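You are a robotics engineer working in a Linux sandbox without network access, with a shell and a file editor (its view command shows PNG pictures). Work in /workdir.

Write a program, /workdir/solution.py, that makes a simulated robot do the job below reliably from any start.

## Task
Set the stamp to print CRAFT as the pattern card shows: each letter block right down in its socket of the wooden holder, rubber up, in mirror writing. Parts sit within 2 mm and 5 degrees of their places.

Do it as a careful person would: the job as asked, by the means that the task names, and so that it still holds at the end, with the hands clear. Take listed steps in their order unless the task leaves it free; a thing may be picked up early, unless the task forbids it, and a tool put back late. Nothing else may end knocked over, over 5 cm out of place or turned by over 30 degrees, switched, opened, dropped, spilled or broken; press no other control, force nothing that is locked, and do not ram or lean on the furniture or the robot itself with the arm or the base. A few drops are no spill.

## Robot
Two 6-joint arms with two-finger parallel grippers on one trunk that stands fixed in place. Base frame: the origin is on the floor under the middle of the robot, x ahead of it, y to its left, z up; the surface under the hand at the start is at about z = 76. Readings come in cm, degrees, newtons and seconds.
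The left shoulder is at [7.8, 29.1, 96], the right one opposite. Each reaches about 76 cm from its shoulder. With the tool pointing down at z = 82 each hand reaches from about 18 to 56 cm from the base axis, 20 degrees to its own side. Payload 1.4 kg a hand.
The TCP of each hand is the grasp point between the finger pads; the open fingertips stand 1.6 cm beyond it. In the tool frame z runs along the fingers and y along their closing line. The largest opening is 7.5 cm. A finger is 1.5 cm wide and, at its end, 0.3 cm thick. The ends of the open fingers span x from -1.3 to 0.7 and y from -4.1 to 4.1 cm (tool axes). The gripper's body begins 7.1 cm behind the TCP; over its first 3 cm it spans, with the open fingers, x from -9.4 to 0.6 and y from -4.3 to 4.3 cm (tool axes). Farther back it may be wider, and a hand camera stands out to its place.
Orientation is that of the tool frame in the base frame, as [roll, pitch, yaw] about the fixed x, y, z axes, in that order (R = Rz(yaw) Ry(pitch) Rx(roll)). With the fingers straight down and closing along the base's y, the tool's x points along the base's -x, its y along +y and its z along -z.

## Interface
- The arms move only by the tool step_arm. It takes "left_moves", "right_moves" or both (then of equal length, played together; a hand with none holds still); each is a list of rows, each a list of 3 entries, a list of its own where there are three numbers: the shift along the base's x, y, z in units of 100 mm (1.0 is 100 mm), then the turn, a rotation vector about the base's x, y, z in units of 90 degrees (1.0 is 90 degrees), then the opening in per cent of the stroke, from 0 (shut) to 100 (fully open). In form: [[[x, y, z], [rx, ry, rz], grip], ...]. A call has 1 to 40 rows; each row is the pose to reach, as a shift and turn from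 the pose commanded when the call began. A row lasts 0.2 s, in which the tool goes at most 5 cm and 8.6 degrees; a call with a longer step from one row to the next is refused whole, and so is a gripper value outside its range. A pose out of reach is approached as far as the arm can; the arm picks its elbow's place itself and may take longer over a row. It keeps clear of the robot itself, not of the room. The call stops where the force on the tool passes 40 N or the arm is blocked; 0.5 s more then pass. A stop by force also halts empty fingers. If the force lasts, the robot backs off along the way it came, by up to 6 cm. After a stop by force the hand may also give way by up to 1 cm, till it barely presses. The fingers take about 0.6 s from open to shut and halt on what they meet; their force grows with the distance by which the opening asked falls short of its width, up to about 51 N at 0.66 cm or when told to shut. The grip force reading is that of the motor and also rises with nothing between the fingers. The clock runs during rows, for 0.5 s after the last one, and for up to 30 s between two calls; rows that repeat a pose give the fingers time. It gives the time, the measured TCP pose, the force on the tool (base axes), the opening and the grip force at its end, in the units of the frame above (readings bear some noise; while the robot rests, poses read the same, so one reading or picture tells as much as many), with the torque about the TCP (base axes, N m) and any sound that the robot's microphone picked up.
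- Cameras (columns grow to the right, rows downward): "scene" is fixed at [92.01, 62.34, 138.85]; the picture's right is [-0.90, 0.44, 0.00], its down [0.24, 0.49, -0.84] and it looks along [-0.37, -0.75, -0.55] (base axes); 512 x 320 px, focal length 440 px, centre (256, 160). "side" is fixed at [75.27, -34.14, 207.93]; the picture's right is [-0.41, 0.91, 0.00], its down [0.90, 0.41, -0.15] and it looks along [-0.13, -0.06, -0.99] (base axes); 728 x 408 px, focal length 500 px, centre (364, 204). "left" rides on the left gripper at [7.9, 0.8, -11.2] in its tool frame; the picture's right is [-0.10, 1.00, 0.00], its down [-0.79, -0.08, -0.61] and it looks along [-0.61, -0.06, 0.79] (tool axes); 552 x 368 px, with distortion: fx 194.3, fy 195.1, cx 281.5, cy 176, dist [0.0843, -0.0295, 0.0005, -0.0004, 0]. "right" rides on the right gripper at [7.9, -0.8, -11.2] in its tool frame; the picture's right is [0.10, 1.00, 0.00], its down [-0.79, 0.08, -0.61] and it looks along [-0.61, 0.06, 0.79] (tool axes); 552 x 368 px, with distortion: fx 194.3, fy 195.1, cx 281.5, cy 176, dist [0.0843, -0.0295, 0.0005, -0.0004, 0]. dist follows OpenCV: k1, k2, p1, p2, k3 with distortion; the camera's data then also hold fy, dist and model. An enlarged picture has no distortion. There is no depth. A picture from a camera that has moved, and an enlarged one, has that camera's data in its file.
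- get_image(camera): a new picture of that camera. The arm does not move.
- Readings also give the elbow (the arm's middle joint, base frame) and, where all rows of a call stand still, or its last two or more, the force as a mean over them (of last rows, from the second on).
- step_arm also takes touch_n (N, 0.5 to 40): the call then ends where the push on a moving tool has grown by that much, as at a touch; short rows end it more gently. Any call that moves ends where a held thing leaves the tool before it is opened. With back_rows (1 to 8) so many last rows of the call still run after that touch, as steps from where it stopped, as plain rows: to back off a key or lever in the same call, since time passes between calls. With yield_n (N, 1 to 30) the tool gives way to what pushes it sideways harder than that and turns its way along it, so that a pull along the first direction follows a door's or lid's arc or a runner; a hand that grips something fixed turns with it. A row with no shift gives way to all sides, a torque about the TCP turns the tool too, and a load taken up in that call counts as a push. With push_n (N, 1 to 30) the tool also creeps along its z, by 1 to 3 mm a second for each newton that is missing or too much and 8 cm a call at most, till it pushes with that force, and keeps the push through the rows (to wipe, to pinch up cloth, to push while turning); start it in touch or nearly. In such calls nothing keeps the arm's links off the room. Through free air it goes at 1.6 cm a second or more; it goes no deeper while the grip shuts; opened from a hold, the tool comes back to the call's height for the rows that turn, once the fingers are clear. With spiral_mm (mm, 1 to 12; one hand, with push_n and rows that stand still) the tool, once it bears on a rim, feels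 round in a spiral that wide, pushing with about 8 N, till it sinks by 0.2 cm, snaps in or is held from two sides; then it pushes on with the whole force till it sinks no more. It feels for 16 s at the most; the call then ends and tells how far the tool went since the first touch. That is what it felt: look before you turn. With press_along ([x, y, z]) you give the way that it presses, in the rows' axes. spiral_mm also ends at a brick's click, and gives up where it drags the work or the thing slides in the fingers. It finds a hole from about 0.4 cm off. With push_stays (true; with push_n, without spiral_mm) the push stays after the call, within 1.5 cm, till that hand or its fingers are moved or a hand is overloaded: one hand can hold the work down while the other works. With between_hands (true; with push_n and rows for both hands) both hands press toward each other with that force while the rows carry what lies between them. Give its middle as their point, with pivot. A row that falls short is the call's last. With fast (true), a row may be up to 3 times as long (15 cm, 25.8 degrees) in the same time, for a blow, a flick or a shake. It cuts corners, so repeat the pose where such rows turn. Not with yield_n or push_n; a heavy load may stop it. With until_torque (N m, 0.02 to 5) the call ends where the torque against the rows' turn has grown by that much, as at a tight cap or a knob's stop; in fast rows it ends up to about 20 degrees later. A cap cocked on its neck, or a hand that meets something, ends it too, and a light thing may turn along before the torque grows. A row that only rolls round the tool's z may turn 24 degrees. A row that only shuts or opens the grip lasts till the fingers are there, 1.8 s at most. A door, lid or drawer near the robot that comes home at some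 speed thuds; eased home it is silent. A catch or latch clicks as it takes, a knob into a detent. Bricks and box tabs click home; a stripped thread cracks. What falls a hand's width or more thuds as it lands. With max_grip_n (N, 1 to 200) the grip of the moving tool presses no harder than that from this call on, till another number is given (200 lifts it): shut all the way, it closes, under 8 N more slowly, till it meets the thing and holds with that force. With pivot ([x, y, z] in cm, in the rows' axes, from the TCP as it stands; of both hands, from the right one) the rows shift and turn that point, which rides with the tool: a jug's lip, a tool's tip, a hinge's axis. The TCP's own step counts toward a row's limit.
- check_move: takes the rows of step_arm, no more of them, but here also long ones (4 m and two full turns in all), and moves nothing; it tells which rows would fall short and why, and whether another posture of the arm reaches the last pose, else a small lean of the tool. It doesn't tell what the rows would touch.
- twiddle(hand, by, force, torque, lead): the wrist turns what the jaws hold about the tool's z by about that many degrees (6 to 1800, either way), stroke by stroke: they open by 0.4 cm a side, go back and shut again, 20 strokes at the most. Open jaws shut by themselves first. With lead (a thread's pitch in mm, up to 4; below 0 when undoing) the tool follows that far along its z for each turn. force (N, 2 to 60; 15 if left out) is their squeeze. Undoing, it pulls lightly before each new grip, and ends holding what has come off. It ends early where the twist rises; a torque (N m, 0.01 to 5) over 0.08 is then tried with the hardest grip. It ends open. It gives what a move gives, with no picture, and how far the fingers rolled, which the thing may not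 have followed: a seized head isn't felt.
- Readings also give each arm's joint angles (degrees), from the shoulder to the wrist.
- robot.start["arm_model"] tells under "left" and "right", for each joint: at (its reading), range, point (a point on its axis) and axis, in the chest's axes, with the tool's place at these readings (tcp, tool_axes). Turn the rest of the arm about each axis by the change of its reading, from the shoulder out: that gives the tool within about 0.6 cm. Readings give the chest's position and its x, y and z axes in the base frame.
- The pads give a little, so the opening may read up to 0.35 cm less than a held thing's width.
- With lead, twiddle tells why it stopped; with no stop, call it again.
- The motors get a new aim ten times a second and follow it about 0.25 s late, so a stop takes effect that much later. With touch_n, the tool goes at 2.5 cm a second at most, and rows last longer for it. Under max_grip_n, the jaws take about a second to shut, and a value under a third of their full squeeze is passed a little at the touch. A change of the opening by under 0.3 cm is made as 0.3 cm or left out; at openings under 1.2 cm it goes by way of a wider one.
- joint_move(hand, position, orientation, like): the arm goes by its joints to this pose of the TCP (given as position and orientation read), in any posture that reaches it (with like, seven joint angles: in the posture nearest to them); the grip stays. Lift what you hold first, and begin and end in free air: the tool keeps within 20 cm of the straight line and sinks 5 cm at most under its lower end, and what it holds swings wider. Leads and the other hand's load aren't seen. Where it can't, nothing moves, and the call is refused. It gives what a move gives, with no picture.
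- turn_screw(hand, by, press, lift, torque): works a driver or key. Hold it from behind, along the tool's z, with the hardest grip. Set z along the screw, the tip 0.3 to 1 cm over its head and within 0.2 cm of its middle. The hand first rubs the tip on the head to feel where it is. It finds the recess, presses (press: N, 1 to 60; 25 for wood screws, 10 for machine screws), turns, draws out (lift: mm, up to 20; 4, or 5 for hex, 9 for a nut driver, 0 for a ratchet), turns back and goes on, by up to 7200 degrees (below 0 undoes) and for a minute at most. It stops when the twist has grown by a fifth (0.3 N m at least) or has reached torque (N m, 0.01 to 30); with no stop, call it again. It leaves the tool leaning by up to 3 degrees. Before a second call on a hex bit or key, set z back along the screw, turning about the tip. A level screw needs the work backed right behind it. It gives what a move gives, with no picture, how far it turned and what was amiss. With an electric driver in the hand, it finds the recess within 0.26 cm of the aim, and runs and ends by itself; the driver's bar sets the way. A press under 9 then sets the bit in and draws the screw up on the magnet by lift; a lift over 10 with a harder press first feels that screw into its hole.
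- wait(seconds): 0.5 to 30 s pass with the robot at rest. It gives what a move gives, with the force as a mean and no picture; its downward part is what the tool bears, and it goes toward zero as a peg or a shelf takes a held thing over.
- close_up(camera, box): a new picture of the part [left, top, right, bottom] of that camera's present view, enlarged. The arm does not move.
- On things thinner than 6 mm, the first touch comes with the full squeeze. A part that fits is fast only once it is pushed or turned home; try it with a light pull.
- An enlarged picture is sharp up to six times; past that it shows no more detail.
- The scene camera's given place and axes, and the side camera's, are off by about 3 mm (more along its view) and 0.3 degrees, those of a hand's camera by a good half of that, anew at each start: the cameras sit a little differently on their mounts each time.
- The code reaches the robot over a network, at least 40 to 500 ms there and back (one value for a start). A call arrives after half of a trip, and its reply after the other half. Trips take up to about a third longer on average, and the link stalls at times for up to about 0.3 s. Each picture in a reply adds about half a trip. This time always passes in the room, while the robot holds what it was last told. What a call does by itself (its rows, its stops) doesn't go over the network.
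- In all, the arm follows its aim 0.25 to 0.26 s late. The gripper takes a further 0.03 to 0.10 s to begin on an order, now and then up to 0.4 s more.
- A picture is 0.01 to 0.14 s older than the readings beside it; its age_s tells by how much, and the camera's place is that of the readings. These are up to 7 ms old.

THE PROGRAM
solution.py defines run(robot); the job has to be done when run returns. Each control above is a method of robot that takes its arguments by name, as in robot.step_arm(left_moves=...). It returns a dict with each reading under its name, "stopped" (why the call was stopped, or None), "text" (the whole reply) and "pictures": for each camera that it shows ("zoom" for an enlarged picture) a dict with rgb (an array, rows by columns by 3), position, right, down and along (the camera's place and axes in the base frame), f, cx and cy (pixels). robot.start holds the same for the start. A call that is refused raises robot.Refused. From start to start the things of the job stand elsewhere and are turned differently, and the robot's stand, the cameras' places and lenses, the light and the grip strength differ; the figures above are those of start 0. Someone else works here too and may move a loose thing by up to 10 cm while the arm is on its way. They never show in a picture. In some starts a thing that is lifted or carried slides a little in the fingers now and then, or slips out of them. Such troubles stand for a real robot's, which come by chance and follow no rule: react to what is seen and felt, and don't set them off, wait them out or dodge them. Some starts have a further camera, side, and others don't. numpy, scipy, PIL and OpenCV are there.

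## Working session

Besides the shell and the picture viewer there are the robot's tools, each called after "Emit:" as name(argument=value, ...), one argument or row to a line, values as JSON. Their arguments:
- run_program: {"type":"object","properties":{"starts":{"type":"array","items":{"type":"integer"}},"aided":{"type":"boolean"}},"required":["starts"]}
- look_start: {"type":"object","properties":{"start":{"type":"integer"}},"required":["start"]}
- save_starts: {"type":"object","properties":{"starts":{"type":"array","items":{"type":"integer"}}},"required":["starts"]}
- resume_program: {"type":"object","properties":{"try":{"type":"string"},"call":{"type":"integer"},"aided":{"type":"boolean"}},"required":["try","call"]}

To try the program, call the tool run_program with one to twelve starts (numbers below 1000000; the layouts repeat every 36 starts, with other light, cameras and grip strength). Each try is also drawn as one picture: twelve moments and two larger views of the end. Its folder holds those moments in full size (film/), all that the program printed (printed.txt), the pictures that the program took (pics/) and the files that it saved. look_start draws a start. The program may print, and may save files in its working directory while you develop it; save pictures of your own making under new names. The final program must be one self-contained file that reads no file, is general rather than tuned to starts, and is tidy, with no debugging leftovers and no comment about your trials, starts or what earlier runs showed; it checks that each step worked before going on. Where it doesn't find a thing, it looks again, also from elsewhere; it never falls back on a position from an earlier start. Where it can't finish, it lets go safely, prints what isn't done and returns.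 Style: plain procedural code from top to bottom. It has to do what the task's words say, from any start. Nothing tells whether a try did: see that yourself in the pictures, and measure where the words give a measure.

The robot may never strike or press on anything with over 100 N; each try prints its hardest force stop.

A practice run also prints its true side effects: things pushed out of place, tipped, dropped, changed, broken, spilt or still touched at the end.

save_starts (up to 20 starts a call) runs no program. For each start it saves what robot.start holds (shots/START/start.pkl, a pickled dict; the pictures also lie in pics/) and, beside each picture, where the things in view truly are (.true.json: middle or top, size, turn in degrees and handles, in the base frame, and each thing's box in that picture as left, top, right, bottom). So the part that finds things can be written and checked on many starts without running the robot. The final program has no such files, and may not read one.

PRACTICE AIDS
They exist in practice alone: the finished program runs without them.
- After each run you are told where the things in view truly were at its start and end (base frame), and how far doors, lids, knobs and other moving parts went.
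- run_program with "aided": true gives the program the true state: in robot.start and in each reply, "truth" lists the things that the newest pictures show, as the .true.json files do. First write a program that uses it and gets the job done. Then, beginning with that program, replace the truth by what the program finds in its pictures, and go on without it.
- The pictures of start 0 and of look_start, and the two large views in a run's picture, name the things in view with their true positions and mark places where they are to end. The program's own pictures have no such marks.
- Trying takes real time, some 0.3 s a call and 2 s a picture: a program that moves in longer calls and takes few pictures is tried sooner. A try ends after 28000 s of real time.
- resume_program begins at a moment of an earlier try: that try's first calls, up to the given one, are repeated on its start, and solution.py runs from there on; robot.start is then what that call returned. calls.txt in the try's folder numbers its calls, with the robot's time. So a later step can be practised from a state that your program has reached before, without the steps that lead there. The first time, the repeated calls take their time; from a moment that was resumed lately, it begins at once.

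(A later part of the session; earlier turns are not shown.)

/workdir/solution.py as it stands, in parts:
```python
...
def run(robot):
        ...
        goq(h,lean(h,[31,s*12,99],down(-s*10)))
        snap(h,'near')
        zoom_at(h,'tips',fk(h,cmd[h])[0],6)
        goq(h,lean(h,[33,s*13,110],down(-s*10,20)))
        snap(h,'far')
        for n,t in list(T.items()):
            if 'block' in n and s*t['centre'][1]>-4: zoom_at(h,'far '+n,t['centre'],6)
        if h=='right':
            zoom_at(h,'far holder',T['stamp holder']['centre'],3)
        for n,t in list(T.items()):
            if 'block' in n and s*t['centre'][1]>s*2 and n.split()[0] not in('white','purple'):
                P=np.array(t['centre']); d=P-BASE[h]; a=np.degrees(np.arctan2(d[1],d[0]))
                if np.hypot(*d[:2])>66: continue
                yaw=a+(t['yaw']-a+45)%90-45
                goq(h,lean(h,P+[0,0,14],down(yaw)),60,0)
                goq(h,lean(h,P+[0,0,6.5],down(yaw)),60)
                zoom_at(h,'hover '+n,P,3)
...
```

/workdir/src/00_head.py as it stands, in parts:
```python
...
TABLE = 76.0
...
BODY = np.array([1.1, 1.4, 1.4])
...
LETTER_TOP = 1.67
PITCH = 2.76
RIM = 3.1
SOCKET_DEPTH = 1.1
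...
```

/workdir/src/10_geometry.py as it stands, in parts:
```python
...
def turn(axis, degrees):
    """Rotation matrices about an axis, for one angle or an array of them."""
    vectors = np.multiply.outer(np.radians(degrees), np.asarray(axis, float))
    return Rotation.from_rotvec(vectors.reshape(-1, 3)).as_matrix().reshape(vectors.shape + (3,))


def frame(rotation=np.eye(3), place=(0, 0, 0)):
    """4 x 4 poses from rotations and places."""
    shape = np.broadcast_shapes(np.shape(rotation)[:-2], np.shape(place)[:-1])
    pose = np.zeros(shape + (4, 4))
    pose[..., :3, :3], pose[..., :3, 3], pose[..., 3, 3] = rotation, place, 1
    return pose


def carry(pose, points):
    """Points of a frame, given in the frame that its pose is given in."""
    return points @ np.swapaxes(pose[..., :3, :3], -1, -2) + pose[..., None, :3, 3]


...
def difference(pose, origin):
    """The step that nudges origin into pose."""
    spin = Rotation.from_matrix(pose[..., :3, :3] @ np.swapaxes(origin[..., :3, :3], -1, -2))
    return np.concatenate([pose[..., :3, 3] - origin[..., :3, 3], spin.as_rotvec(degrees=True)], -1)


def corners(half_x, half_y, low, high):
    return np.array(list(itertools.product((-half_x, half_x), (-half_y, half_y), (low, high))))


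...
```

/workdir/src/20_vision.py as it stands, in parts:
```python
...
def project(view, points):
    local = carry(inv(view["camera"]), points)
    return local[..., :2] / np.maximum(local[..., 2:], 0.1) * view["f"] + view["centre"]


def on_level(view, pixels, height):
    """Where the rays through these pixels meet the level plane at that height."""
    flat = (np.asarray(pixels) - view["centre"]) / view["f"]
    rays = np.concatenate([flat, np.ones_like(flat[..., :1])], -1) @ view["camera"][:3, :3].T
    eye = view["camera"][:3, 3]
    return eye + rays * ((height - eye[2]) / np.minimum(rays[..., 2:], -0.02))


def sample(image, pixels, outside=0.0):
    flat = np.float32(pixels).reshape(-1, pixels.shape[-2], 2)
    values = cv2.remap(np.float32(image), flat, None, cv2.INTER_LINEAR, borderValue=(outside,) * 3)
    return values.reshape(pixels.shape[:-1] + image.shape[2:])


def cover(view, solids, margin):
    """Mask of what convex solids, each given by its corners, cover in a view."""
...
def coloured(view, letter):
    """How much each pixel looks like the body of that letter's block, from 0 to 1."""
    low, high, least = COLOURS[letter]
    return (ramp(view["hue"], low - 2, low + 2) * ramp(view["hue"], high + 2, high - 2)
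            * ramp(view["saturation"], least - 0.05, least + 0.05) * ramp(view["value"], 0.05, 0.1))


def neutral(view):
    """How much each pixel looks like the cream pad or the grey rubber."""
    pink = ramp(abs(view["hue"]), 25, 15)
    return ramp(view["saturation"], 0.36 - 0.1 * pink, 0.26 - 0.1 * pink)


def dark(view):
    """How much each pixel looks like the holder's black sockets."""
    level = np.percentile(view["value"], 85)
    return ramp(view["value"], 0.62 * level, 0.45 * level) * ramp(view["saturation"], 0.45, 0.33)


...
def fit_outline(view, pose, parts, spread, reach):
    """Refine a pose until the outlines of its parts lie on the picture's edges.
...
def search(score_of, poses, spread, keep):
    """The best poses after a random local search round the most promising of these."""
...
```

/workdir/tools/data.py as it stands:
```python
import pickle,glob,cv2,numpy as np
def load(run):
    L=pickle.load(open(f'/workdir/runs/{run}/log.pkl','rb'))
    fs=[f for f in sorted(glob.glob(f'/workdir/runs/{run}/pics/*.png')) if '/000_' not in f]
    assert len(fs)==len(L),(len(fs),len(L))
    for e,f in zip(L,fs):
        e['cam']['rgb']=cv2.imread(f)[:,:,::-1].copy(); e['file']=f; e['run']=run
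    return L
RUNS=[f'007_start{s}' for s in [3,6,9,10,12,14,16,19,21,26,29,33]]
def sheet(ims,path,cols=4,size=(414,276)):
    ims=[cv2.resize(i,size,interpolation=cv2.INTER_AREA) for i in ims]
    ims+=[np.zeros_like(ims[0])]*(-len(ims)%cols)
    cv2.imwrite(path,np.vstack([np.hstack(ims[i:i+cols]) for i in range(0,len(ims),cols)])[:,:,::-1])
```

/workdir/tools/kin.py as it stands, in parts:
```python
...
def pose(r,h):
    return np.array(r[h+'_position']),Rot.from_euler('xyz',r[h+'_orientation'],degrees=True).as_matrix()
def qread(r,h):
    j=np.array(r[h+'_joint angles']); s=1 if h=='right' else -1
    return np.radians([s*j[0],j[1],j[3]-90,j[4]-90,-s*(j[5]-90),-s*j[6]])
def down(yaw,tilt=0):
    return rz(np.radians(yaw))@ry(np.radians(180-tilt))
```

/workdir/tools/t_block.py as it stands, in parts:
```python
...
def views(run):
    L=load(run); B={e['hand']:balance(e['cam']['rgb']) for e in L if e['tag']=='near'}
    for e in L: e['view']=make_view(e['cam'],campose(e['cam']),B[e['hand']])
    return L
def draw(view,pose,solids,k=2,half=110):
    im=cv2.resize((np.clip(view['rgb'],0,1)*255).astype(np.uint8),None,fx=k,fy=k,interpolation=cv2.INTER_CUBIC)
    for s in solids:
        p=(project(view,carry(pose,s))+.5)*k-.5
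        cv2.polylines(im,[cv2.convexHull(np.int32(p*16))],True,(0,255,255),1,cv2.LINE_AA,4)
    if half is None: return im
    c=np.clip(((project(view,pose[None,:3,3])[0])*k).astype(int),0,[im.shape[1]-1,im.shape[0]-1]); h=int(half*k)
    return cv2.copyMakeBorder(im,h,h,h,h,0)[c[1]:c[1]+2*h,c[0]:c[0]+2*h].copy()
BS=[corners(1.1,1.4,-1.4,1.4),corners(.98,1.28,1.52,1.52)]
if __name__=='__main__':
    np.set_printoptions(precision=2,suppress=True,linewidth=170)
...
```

View /workdir/start0/pics/000_scene.png

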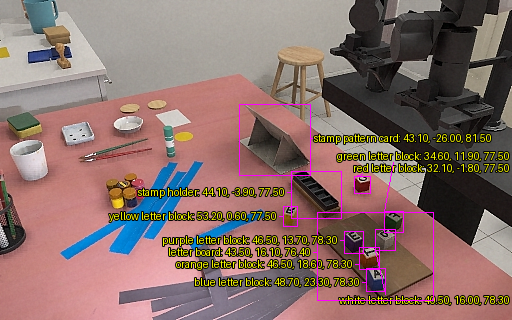

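```bash
cd /workdir && cat > tools/v1.py <<'E'
import sys; sys.path.insert(0,'/workdir/tools')
from data import *
L=load('007_start10')
ims=[e['cam']['rgb'] for e in L if e['tag'] in('near','far','tips','holder','far holder')]
sheet(ims[:16],'/workdir/out/a.png',4,(460,310))
print([ (e['hand'],e['tag']) for e in L if e['tag'] in('near','far','tips','holder','far holder')])
E
python3 tools/v1.py
```

```text
[('left', 'near'), ('left', 'tips'), ('left', 'far'), ('left', 'holder'), ('left', 'holder'), ('right', 'near'), ('right', 'tips'), ('right', 'far'), ('right', 'far holder'), ('right', 'holder'), ('right', 'holder'), ('right', 'holder'), ('right', 'holder'), ('right', 'holder'), ('right', 'holder')]
```

View /workdir/out/a.png

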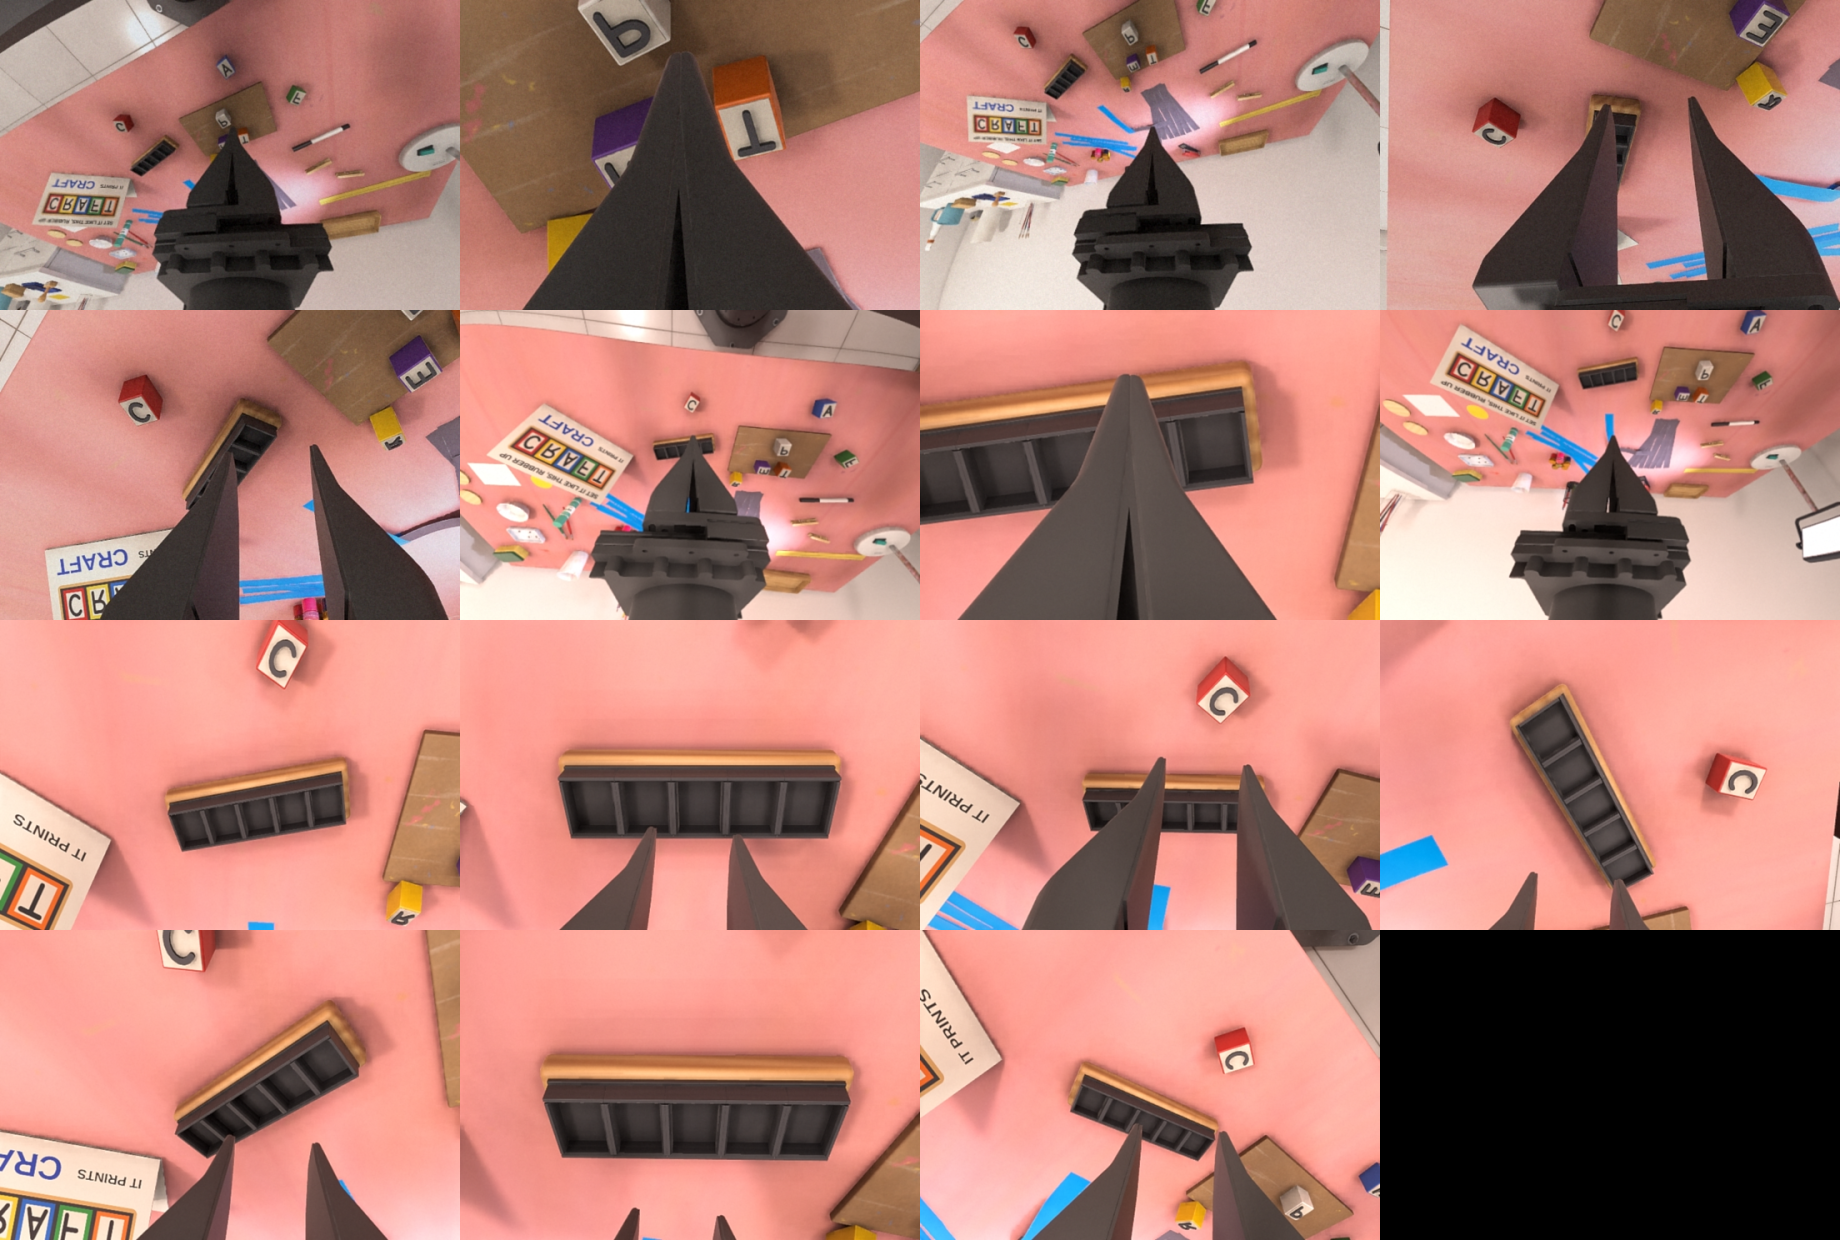

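```bash
cd /workdir && cat > tools/v2.py <<'E'
import sys; sys.path.insert(0,'/workdir/tools')
from t_block import *
import kin
np.set_printoptions(precision=2,suppress=True,linewidth=170)
L=views('007_start10')
def toolpose(e): p,R=kin.pose(e['read'],e['hand']); return frame(R,p)
ims=[]
for i,e in enumerate(L):
    if (e['tag']=='tips' and e['hand']=='right') or i==len(L)-4 or (e['tag']=='near' and e['hand']=='right'):
        print(e['tag'],e['read'][e['hand']+'_opening'],e['box'],{k:v for k,v in e['cam'].items() if k not in('rgb',)})
        print(inv(toolpose(e))@e['view']['camera'])
        ims.append(e['cam']['rgb'])
cv2.imwrite('/workdir/out/a.png',np.vstack([np.hstack([cv2.resize(i,(920,620),interpolation=cv2.INTER_CUBIC) for i in ims[1:]])])[:,:,::-1])
E
python3 tools/v2.py
```

```text
near 0.0 None {'position': array([ 23.31, -14.51, 110.36]), 'right': array([-0.27,  0.96,  0.01]), 'down': array([0.76, 0.21, 0.62]), 'along': array([ 0.59,  0.17, -0.79]), 'f': 194.3, 'cx': 281.5, 'cy': 176.0, 'fy': 195.1, 'dist': array([ 0.08, -0.03,  0.  , -0.  ,  0.  ]), 'model': 'radial', 'age_s': 0.043}
[[  0.1   -0.79  -0.61   7.81]
 [  1.     0.08   0.06  -0.81]
 [  0.    -0.61   0.79 -11.25]
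 [  0.     0.     0.     1.  ]]
tips 0.0 [238, 136, 330, 197] {'position': array([ 23.31, -14.51, 110.36]), 'right': array([-0.27,  0.96,  0.01]), 'down': array([0.76, 0.21, 0.62]), 'along': array([ 0.59,  0.17, -0.79]), 'f': 1172.4, 'cx': 261.0, 'cy': 242.8, 'age_s': 0.037}
[[  0.1   -0.79  -0.61   7.81]
 [  1.     0.08   0.06  -0.81]
 [  0.    -0.61   0.79 -11.25]
 [  0.     0.     0.     1.  ]]
holder 2.94 [178, 14, 418, 174] {'position': array([ 44.95, -21.96, 105.36]), 'right': array([-1.  ,  0.08, -0.02]), 'down': array([0.05, 0.79, 0.61]), 'along': array([ 0.06,  0.61, -0.79]), 'f': 459.3, 'cx': 239.3, 'cy': 371.5, 'age_s': 0.025}
[[  0.1   -0.79  -0.61   7.78]
 [  1.     0.08   0.06  -0.82]
 [ -0.    -0.61   0.79 -11.24]
 [  0.     0.     0.     1.  ]]
```

View /workdir/out/a.png

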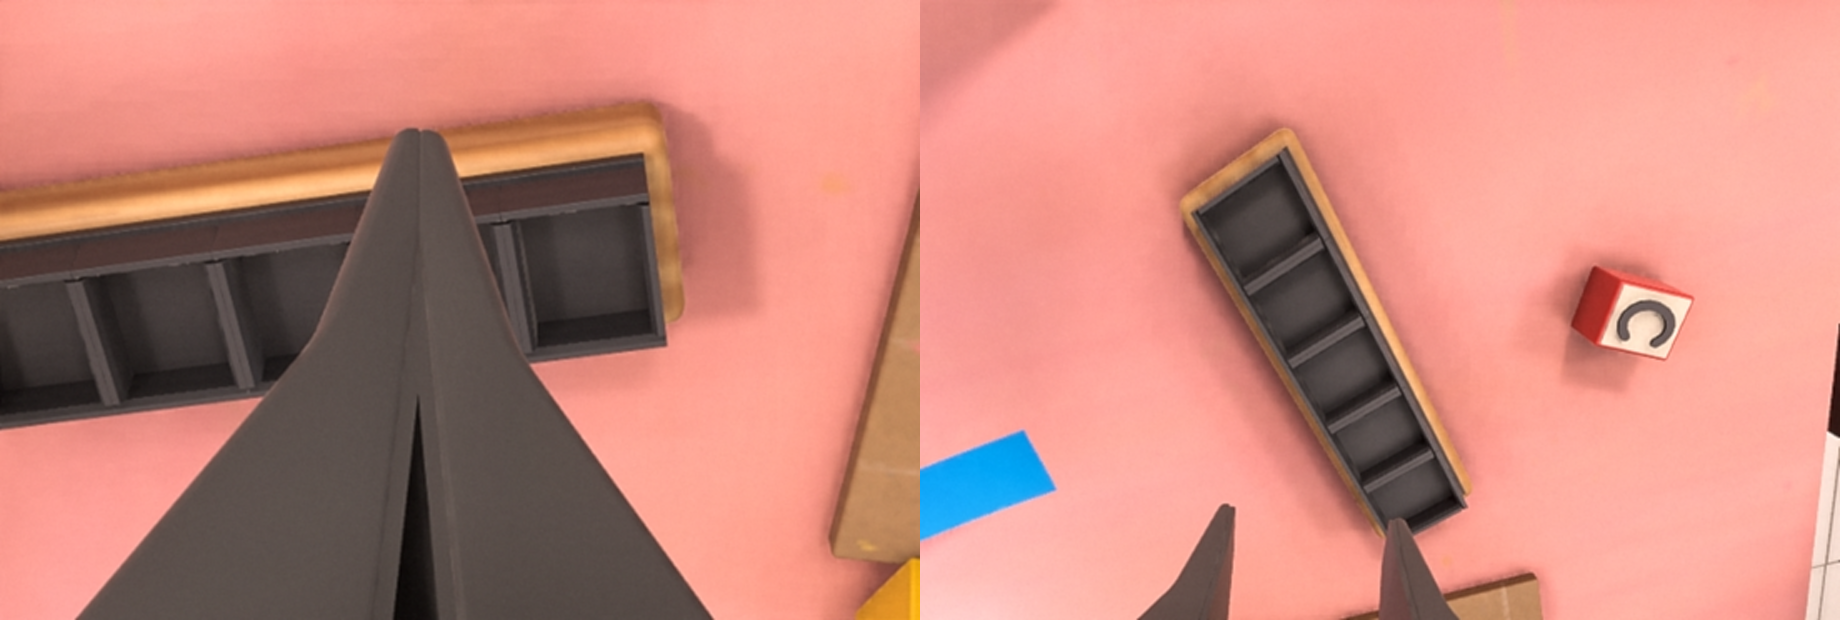

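```bash
cd /workdir && cat > tools/v3.py <<'E'
import sys; sys.path.insert(0,'/workdir/tools')
from t_block import *
import kin
np.set_printoptions(precision=3,suppress=True,linewidth=170)
def toolpose(e): p,R=kin.pose(e['read'],e['hand']); return frame(R,p)
L=views('007_start10')
e=[e for e in L if e['tag']=='tips' and e['hand']=='right'][0]
print(repr(e['cam']['right']),e['cam']['position'].tolist(),e['cam']['down'].tolist(), e['read'])
v=dict(e['view']); v['camera']=inv(toolpose(e))@v['camera']
def onx(v,px,x):
    px=np.array(px,float); f=(px-v['centre'])/v['f']; r=np.c_[f,np.ones(len(f))]@v['camera'][:3,:3].T; eye=v['camera'][:3,3]
    return eye+r*((x-eye[0])/r[:,:1])
P=np.array([[420,129],[397,134],[444,134],[360,222],[478,222],[320,330],[517,330],[280,385],[550,385],[80,618],[712,618],[419,395]])*.6
for x in(0.3,0.7): print(onx(v,P,x))
# mean of wide pictures' darkness for silhouettes
ims=[]
for tag,hand in(('near','right'),('near','left')):
    A=[]
    for run in RUNS[:1]:
        for e in load(run):
            if e['tag']==tag and e['hand']==hand: A.append(e['cam']['rgb'])
    ims.append(A[0])
for run in RUNS[:1]:
    for e in load(run):
        if e['tag'].startswith('hover'): ims.append(cv2.resize(e['cam']['rgb'],(552,368)))
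ims.append(cv2.imread('/workdir/start0/pics/000_right.png')[:,:,::-1])
sheet(ims[:2]+ims[2:3]+ims[-1:],'/workdir/out/a.png',2,(828,552))
E
python3 tools/v3.py
```

```text
array([-0.273,  0.962,  0.007]) [23.31, -14.51, 110.36] [0.7585, 0.2109, 0.6167] {'right_position': [30.91, -12.22, 99.17], 'right_orientation': [179.5, 0.4, -169.8], 'right_ft_force': [-4.0, -4.1, -2.7], 'right_mean force': [-5.97, -4.13, -3.91], 'right_wrist_torque': [0.03, -0.02, 0.08], 'right_opening': 0.0, 'right_grip_force': 38.3, 'right_joint angles': [32.3, 16.0, 0.0, 83.6, 79.9, 89.7, 22.1], 'right_elbow': [13.79, -24.98, 121.4], "right joints allow a turn about the tool's z of": [90.0, -150.0]}
[[ 0.3   -0.197  1.993]
 [ 0.3   -0.373  1.885]
 [ 0.3   -0.01   1.948]
 [ 0.3   -0.617  0.589]
 [ 0.3    0.233  0.722]
 [ 0.3   -0.838 -0.77 ]
 [ 0.3    0.474 -0.587]
 [ 0.3   -1.061 -1.4  ]
 [ 0.3    0.67  -1.172]
 [ 0.3   -2.    -3.609]
 [ 0.3    1.498 -3.247]
 [ 0.3   -0.179 -1.389]]
[[ 0.7   -0.229  1.287]
 [ 0.7   -0.396  1.185]
 [ 0.7   -0.053  1.244]
 [ 0.7   -0.627 -0.042]
 [ 0.7    0.177  0.084]
 [ 0.7   -0.837 -1.328]
 [ 0.7    0.406 -1.155]
 [ 0.7   -1.048 -1.925]
 [ 0.7    0.591 -1.709]
 [ 0.7   -1.936 -4.016]
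 [ 0.7    1.375 -3.673]
 [ 0.7   -0.213 -1.915]]
```

View /workdir/out/a.png

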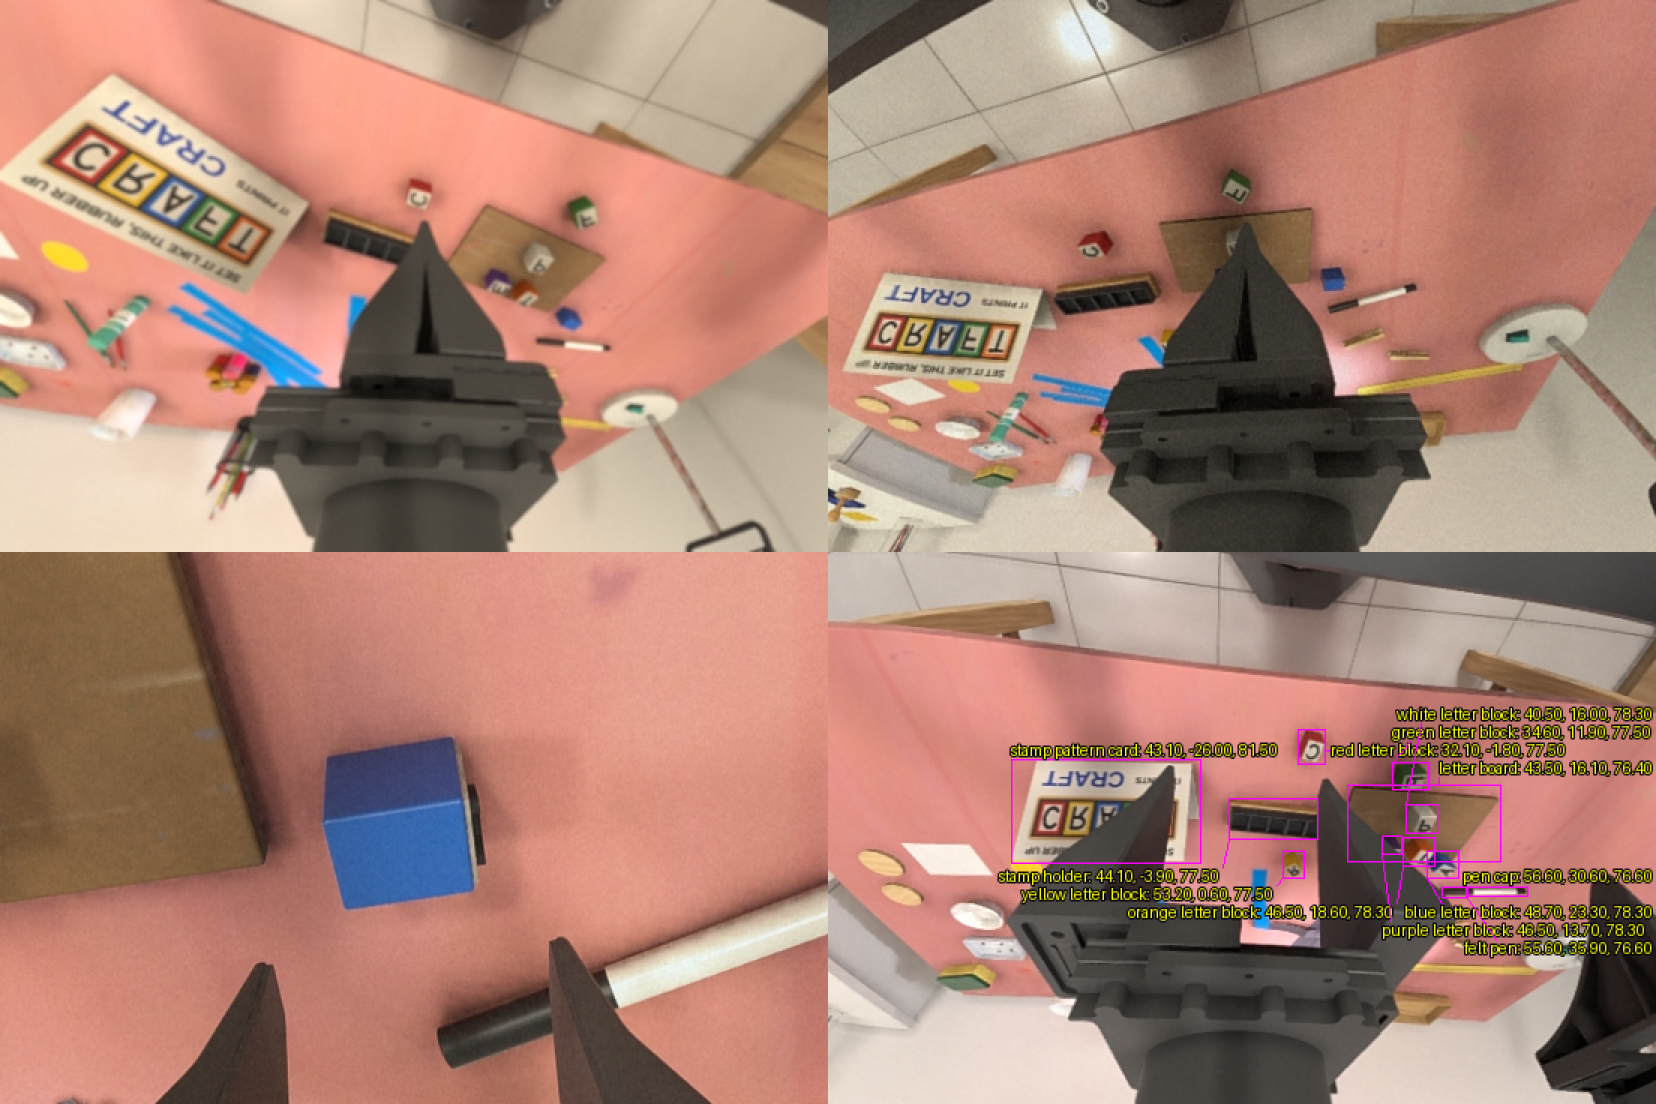

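```bash
cd /workdir && cat > src/25_holder.py <<'E'
# ---------------------------------------------------------------- holder

def socket(letter):
    """The pose, in the holder's frame, of a letter's block when it is right down."""
    return frame(place=[(2 - WORD.index(letter)) * PITCH, 0, BODY[2] - SOCKET_DEPTH])


def holder_parts(view, seated):
    """The parts of the holder, and of the blocks seated in it, whose outlines can be seen."""
    blocks = {letter: carry(socket(letter), corners(BODY[0], BODY[1], SOCKET_DEPTH - BODY[2], LETTER_TOP))
              for letter in seated}
    black, covers = dark(view), list(blocks.values())
    return [(WALLS, 0, black, covers + [PLATE * [0.99, 0.97, 1]]), (PLATE, 0, black, covers + [WALLS * [0.99, 0.97, 1]])]


def holder_scores(view, poses, seated):
    """How well the picture's colours agree with a holder in each pose, up to 1."""
    along = np.linspace(-2.35, 2.35, 15) * PITCH
    rows = lambda *places: np.array([(x, y, z) for y, z in places for x in along])
    ends = np.array([(x, y, 0) for x in (-8.1, 8.1) for y in np.linspace(-1.5, 1.5, 8)])
    black, shown = dark(view), 1.0 - view["hidden"]
    inside = np.maximum.reduce([black] + [np.maximum(coloured(view, letter), neutral(view)) for letter in seated])
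    groups = [(inside - 0.5, rows((-1.3, 0), (0, 0), (1.3, 0)), 0.8), (0.5 - black, ends, 0.4),
              (0.5 - black, rows((-2.9, -1.3), (2.9, -1.3)), 0.4), (black - 0.5, rows((-1.6, -0.5), (1.6, -0.5)), 0.4)]
    groups += [(coloured(view, letter) - 0.3, carry(socket(letter), corners(0.6, BODY[1], 0.2, 0.9)), 0.3)
               for letter in seated]
    return sum(weight * sample(fitness * shown, project(view, carry(poses, points))).mean(1)
               for fitness, points, weight in groups)


def fit_holder(view, guesses, seated, spread):
    """The holder's pose in a view, starting from guesses, and the share of its outline that was found."""
    poses = search(lambda poses: holder_scores(view, poses, seated), guesses, [0.4, 0.4, 0.4, 0.5, 0.5, 3], 8)
    reach = 0.5 * view["f"] / norm(poses[0, :3, 3] - view["camera"][:3, 3])
    parts, fits = holder_parts(view, seated), []
    for pose in poses[:3]:
        pose, share = fit_outline(view, pose, parts, spread, reach)
        pose, share = fit_outline(view, pose, parts, spread, reach / 2)
        fits.append({"pose": pose, "share": share, "score": holder_scores(view, pose[None], seated)[0]})
    return max(fits, key=lambda fit: fit["share"] + fit["score"])


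def holder_guesses(view, seated):
    """Poses of the holder round each dark patch of a view."""
    patches = (dark(view) > 0.5) & (view["hidden"] == 0)
    places = on_level(view, np.argwhere(patches)[:, ::-1], TABLE + RIM - 0.5)
    places = places[(abs(places[:, :2] - [45, 0]) < [28, 45]).all(1)]
    places = np.unique(np.round(places[:, :2] / 0.8), axis=0) * 0.8
    places = np.column_stack([places, np.full(len(places), TABLE + RIM)])[::len(places) // 600 + 1]
    return frame(turn(Z, np.arange(-175, 0, 7))[:, None], places).reshape(-1, 4, 4)


def finger_solids(opening):
    """The gripper as convex solids in the tool frame."""
    solids = [np.array(list(itertools.product((-9.4, 0.7), (-4.6, 4.6), (-7.1, -10.5))))]
    for side in (-1, 1):
        cuts = [[(x, side * (opening / 2 + y), z) for x in (back, front) for y in (0, thick)]
                for z, back, front, thick in FINGER]
        solids += [np.array(a + b) for a, b in zip(cuts, cuts[1:])]
    return solids


E
cat >> src/00_head.py <<'E'
WORD = "CRAFT"
WALLS = np.array(list(itertools.product((-2.5 * PITCH, 2.5 * PITCH), (-1.68, 1.68), (-SOCKET_DEPTH, 0))))
PLATE = np.array(list(itertools.product((-2.5 * PITCH, 2.5 * PITCH), (-1.83, 1.83), (-1.34, -SOCKET_DEPTH))))
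# cuts through a finger: z, least x, greatest x, thickness
FINGER = [(1.6, -0.2, 0.55, 0.22), (-1.0, -1.3, 0.7, 0.7), (-3.8, -2.6, 0.7, 1.75), (-7.1, -4.0, 0.7, 2.3)]

E
cat > tools/t_holder.py <<'E'
import sys; sys.path.insert(0,'/workdir/tools')
from t_block import *
import kin
exec(open('/workdir/src/25_holder.py').read())
np.set_printoptions(precision=2,suppress=True,linewidth=170)
def toolpose(e): p,R=kin.pose(e['read'],e['hand']); return frame(R,p)
def mask(e):
    v=e['view']; T=toolpose(e); v['hidden']=cover(v,[carry(T,s) for s in finger_solids(e['read'][e['hand']+'_opening'])],int(.3*v['f']/14))
if __name__=='__main__':
    tiles=[];out=[]
    for run in RUNS:
        for e in views(run):
            if 'holder' in e['tag']:
                v=e['view'];mask(e);t0=time.time()
                g=holder_guesses(v,'')
                if len(g)==0: print(run,e['hand'],'none'); continue
                r=fit_holder(v,g,'',[2,2,2,5,5,10]);P=r['pose'];t=e['truth']['stamp holder']
                Tr=frame(turn(Z,t['yaw']),t['centre'][:2]+[79.1]); d=difference(P,Tr)
                if r['share']<.7 or r['score']<.5: print(len(tiles),run[9:],e['hand'][0],d,'%.2f %.2f %.1fs'%(r['share'],r['score'],time.time()-t0))
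                out.append(dict(run=run,hand=e['hand'],q=kin.qread(e['read'],e['hand']),tool=toolpose(e),cam=v['camera'],fit=P,true=Tr,share=r['share'],tag=e['tag'],cmd=e['cmd']))
                im=draw(v,P,[WALLS,PLATE],1,None); im[cv2.Canny(v['hidden']*255,1,2)>0]=(0,255,0); cv2.putText(im,str(len(tiles)),(5,30),0,1,(0,0,0),2); tiles.append(im)
    pickle.dump(out,open('/workdir/out/holder_fits.pkl','wb'))
    k=int(sys.argv[1]) if len(sys.argv)>1 else 0
    sheet(tiles[k:k+18],'/workdir/out/a.png',4,(460,310)); print(len(tiles))
E
python3 tools/t_holder.py
```

```text
0 3 l [ 22.86 -28.    -0.19   0.81   0.79  33.18] 0.00 0.63 0.1s
9 6 l [ 23.41 -26.65  -0.42   1.55   1.88   2.46] 0.00 0.57 0.1s
13 6 r [-0.43 -0.47 -0.78 -1.05  2.41  0.18] 0.99 0.48 0.2s
18 9 l [ 20.47 -24.54   0.41  -0.59   1.14   3.52] 0.00 0.64 0.1s
19 9 l [-0.29 -1.34 -0.37  0.25  0.06 -1.91] 0.00 0.56 0.1s
27 10 l [ 26.62 -26.21  -0.5    1.59   1.37 -60.6 ] 0.00 0.58 0.1s
28 10 l [-0.17  0.97 -0.41  0.19  0.34  3.49] 0.83 0.39 0.2s
31 10 r [ 0.98  2.82  1.15  2.77 -4.52  5.76] 1.00 0.47 0.2s
36 12 l [ 0.54  0.06  0.62  2.13 -1.11  2.08] 0.67 0.29 0.2s
40 12 r [ 0.46  0.15 -0.26 -0.46 -0.12  0.07] 1.00 0.43 0.2s
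45 14 l [ 26.85 -25.84  -0.38   0.4   -0.96 -50.74] 0.00 0.60 0.1s
49 14 r [ 0.42  0.4  -0.06  2.21 -1.38 -2.46] 0.97 0.45 0.2s
54 16 l [ 18.65 -22.64   0.3    1.52   0.72  21.74] 0.00 0.63 0.1s
58 16 r [-0.83  0.59  0.42 -1.63  5.55  1.04] 0.94 0.50 0.2s
63 19 l [ 26.66 -25.8   -1.07  -0.7   -0.33 -45.43] 0.00 0.60 0.1s
67 19 r [ 0.42  0.56  0.07  0.76 -1.06 -0.02] 1.00 0.35 0.2s
72 21 l [ 26.39 -20.42  -0.33   1.8   -0.63  64.28] 0.00 0.65 0.1s
76 21 r [ 0.65  0.08  0.42  0.28 -0.33  0.72] 0.98 0.48 0.2s
81 26 l [ -3.29 -21.32   0.07   1.13   0.57 -33.95] 0.00 0.32 0.1s
82 26 l [ 0.24 -1.15 -0.76 -0.11 -0.23  0.87] 0.00 0.69 0.1s
90 29 l [ 27.03 -26.36   0.29  -0.07  -0.95 -33.62] 0.00 0.60 0.1s
99 33 l [ 27.74 -21.71   0.12   0.27  -0.59  41.38] 0.00 0.64 0.1s
108
```

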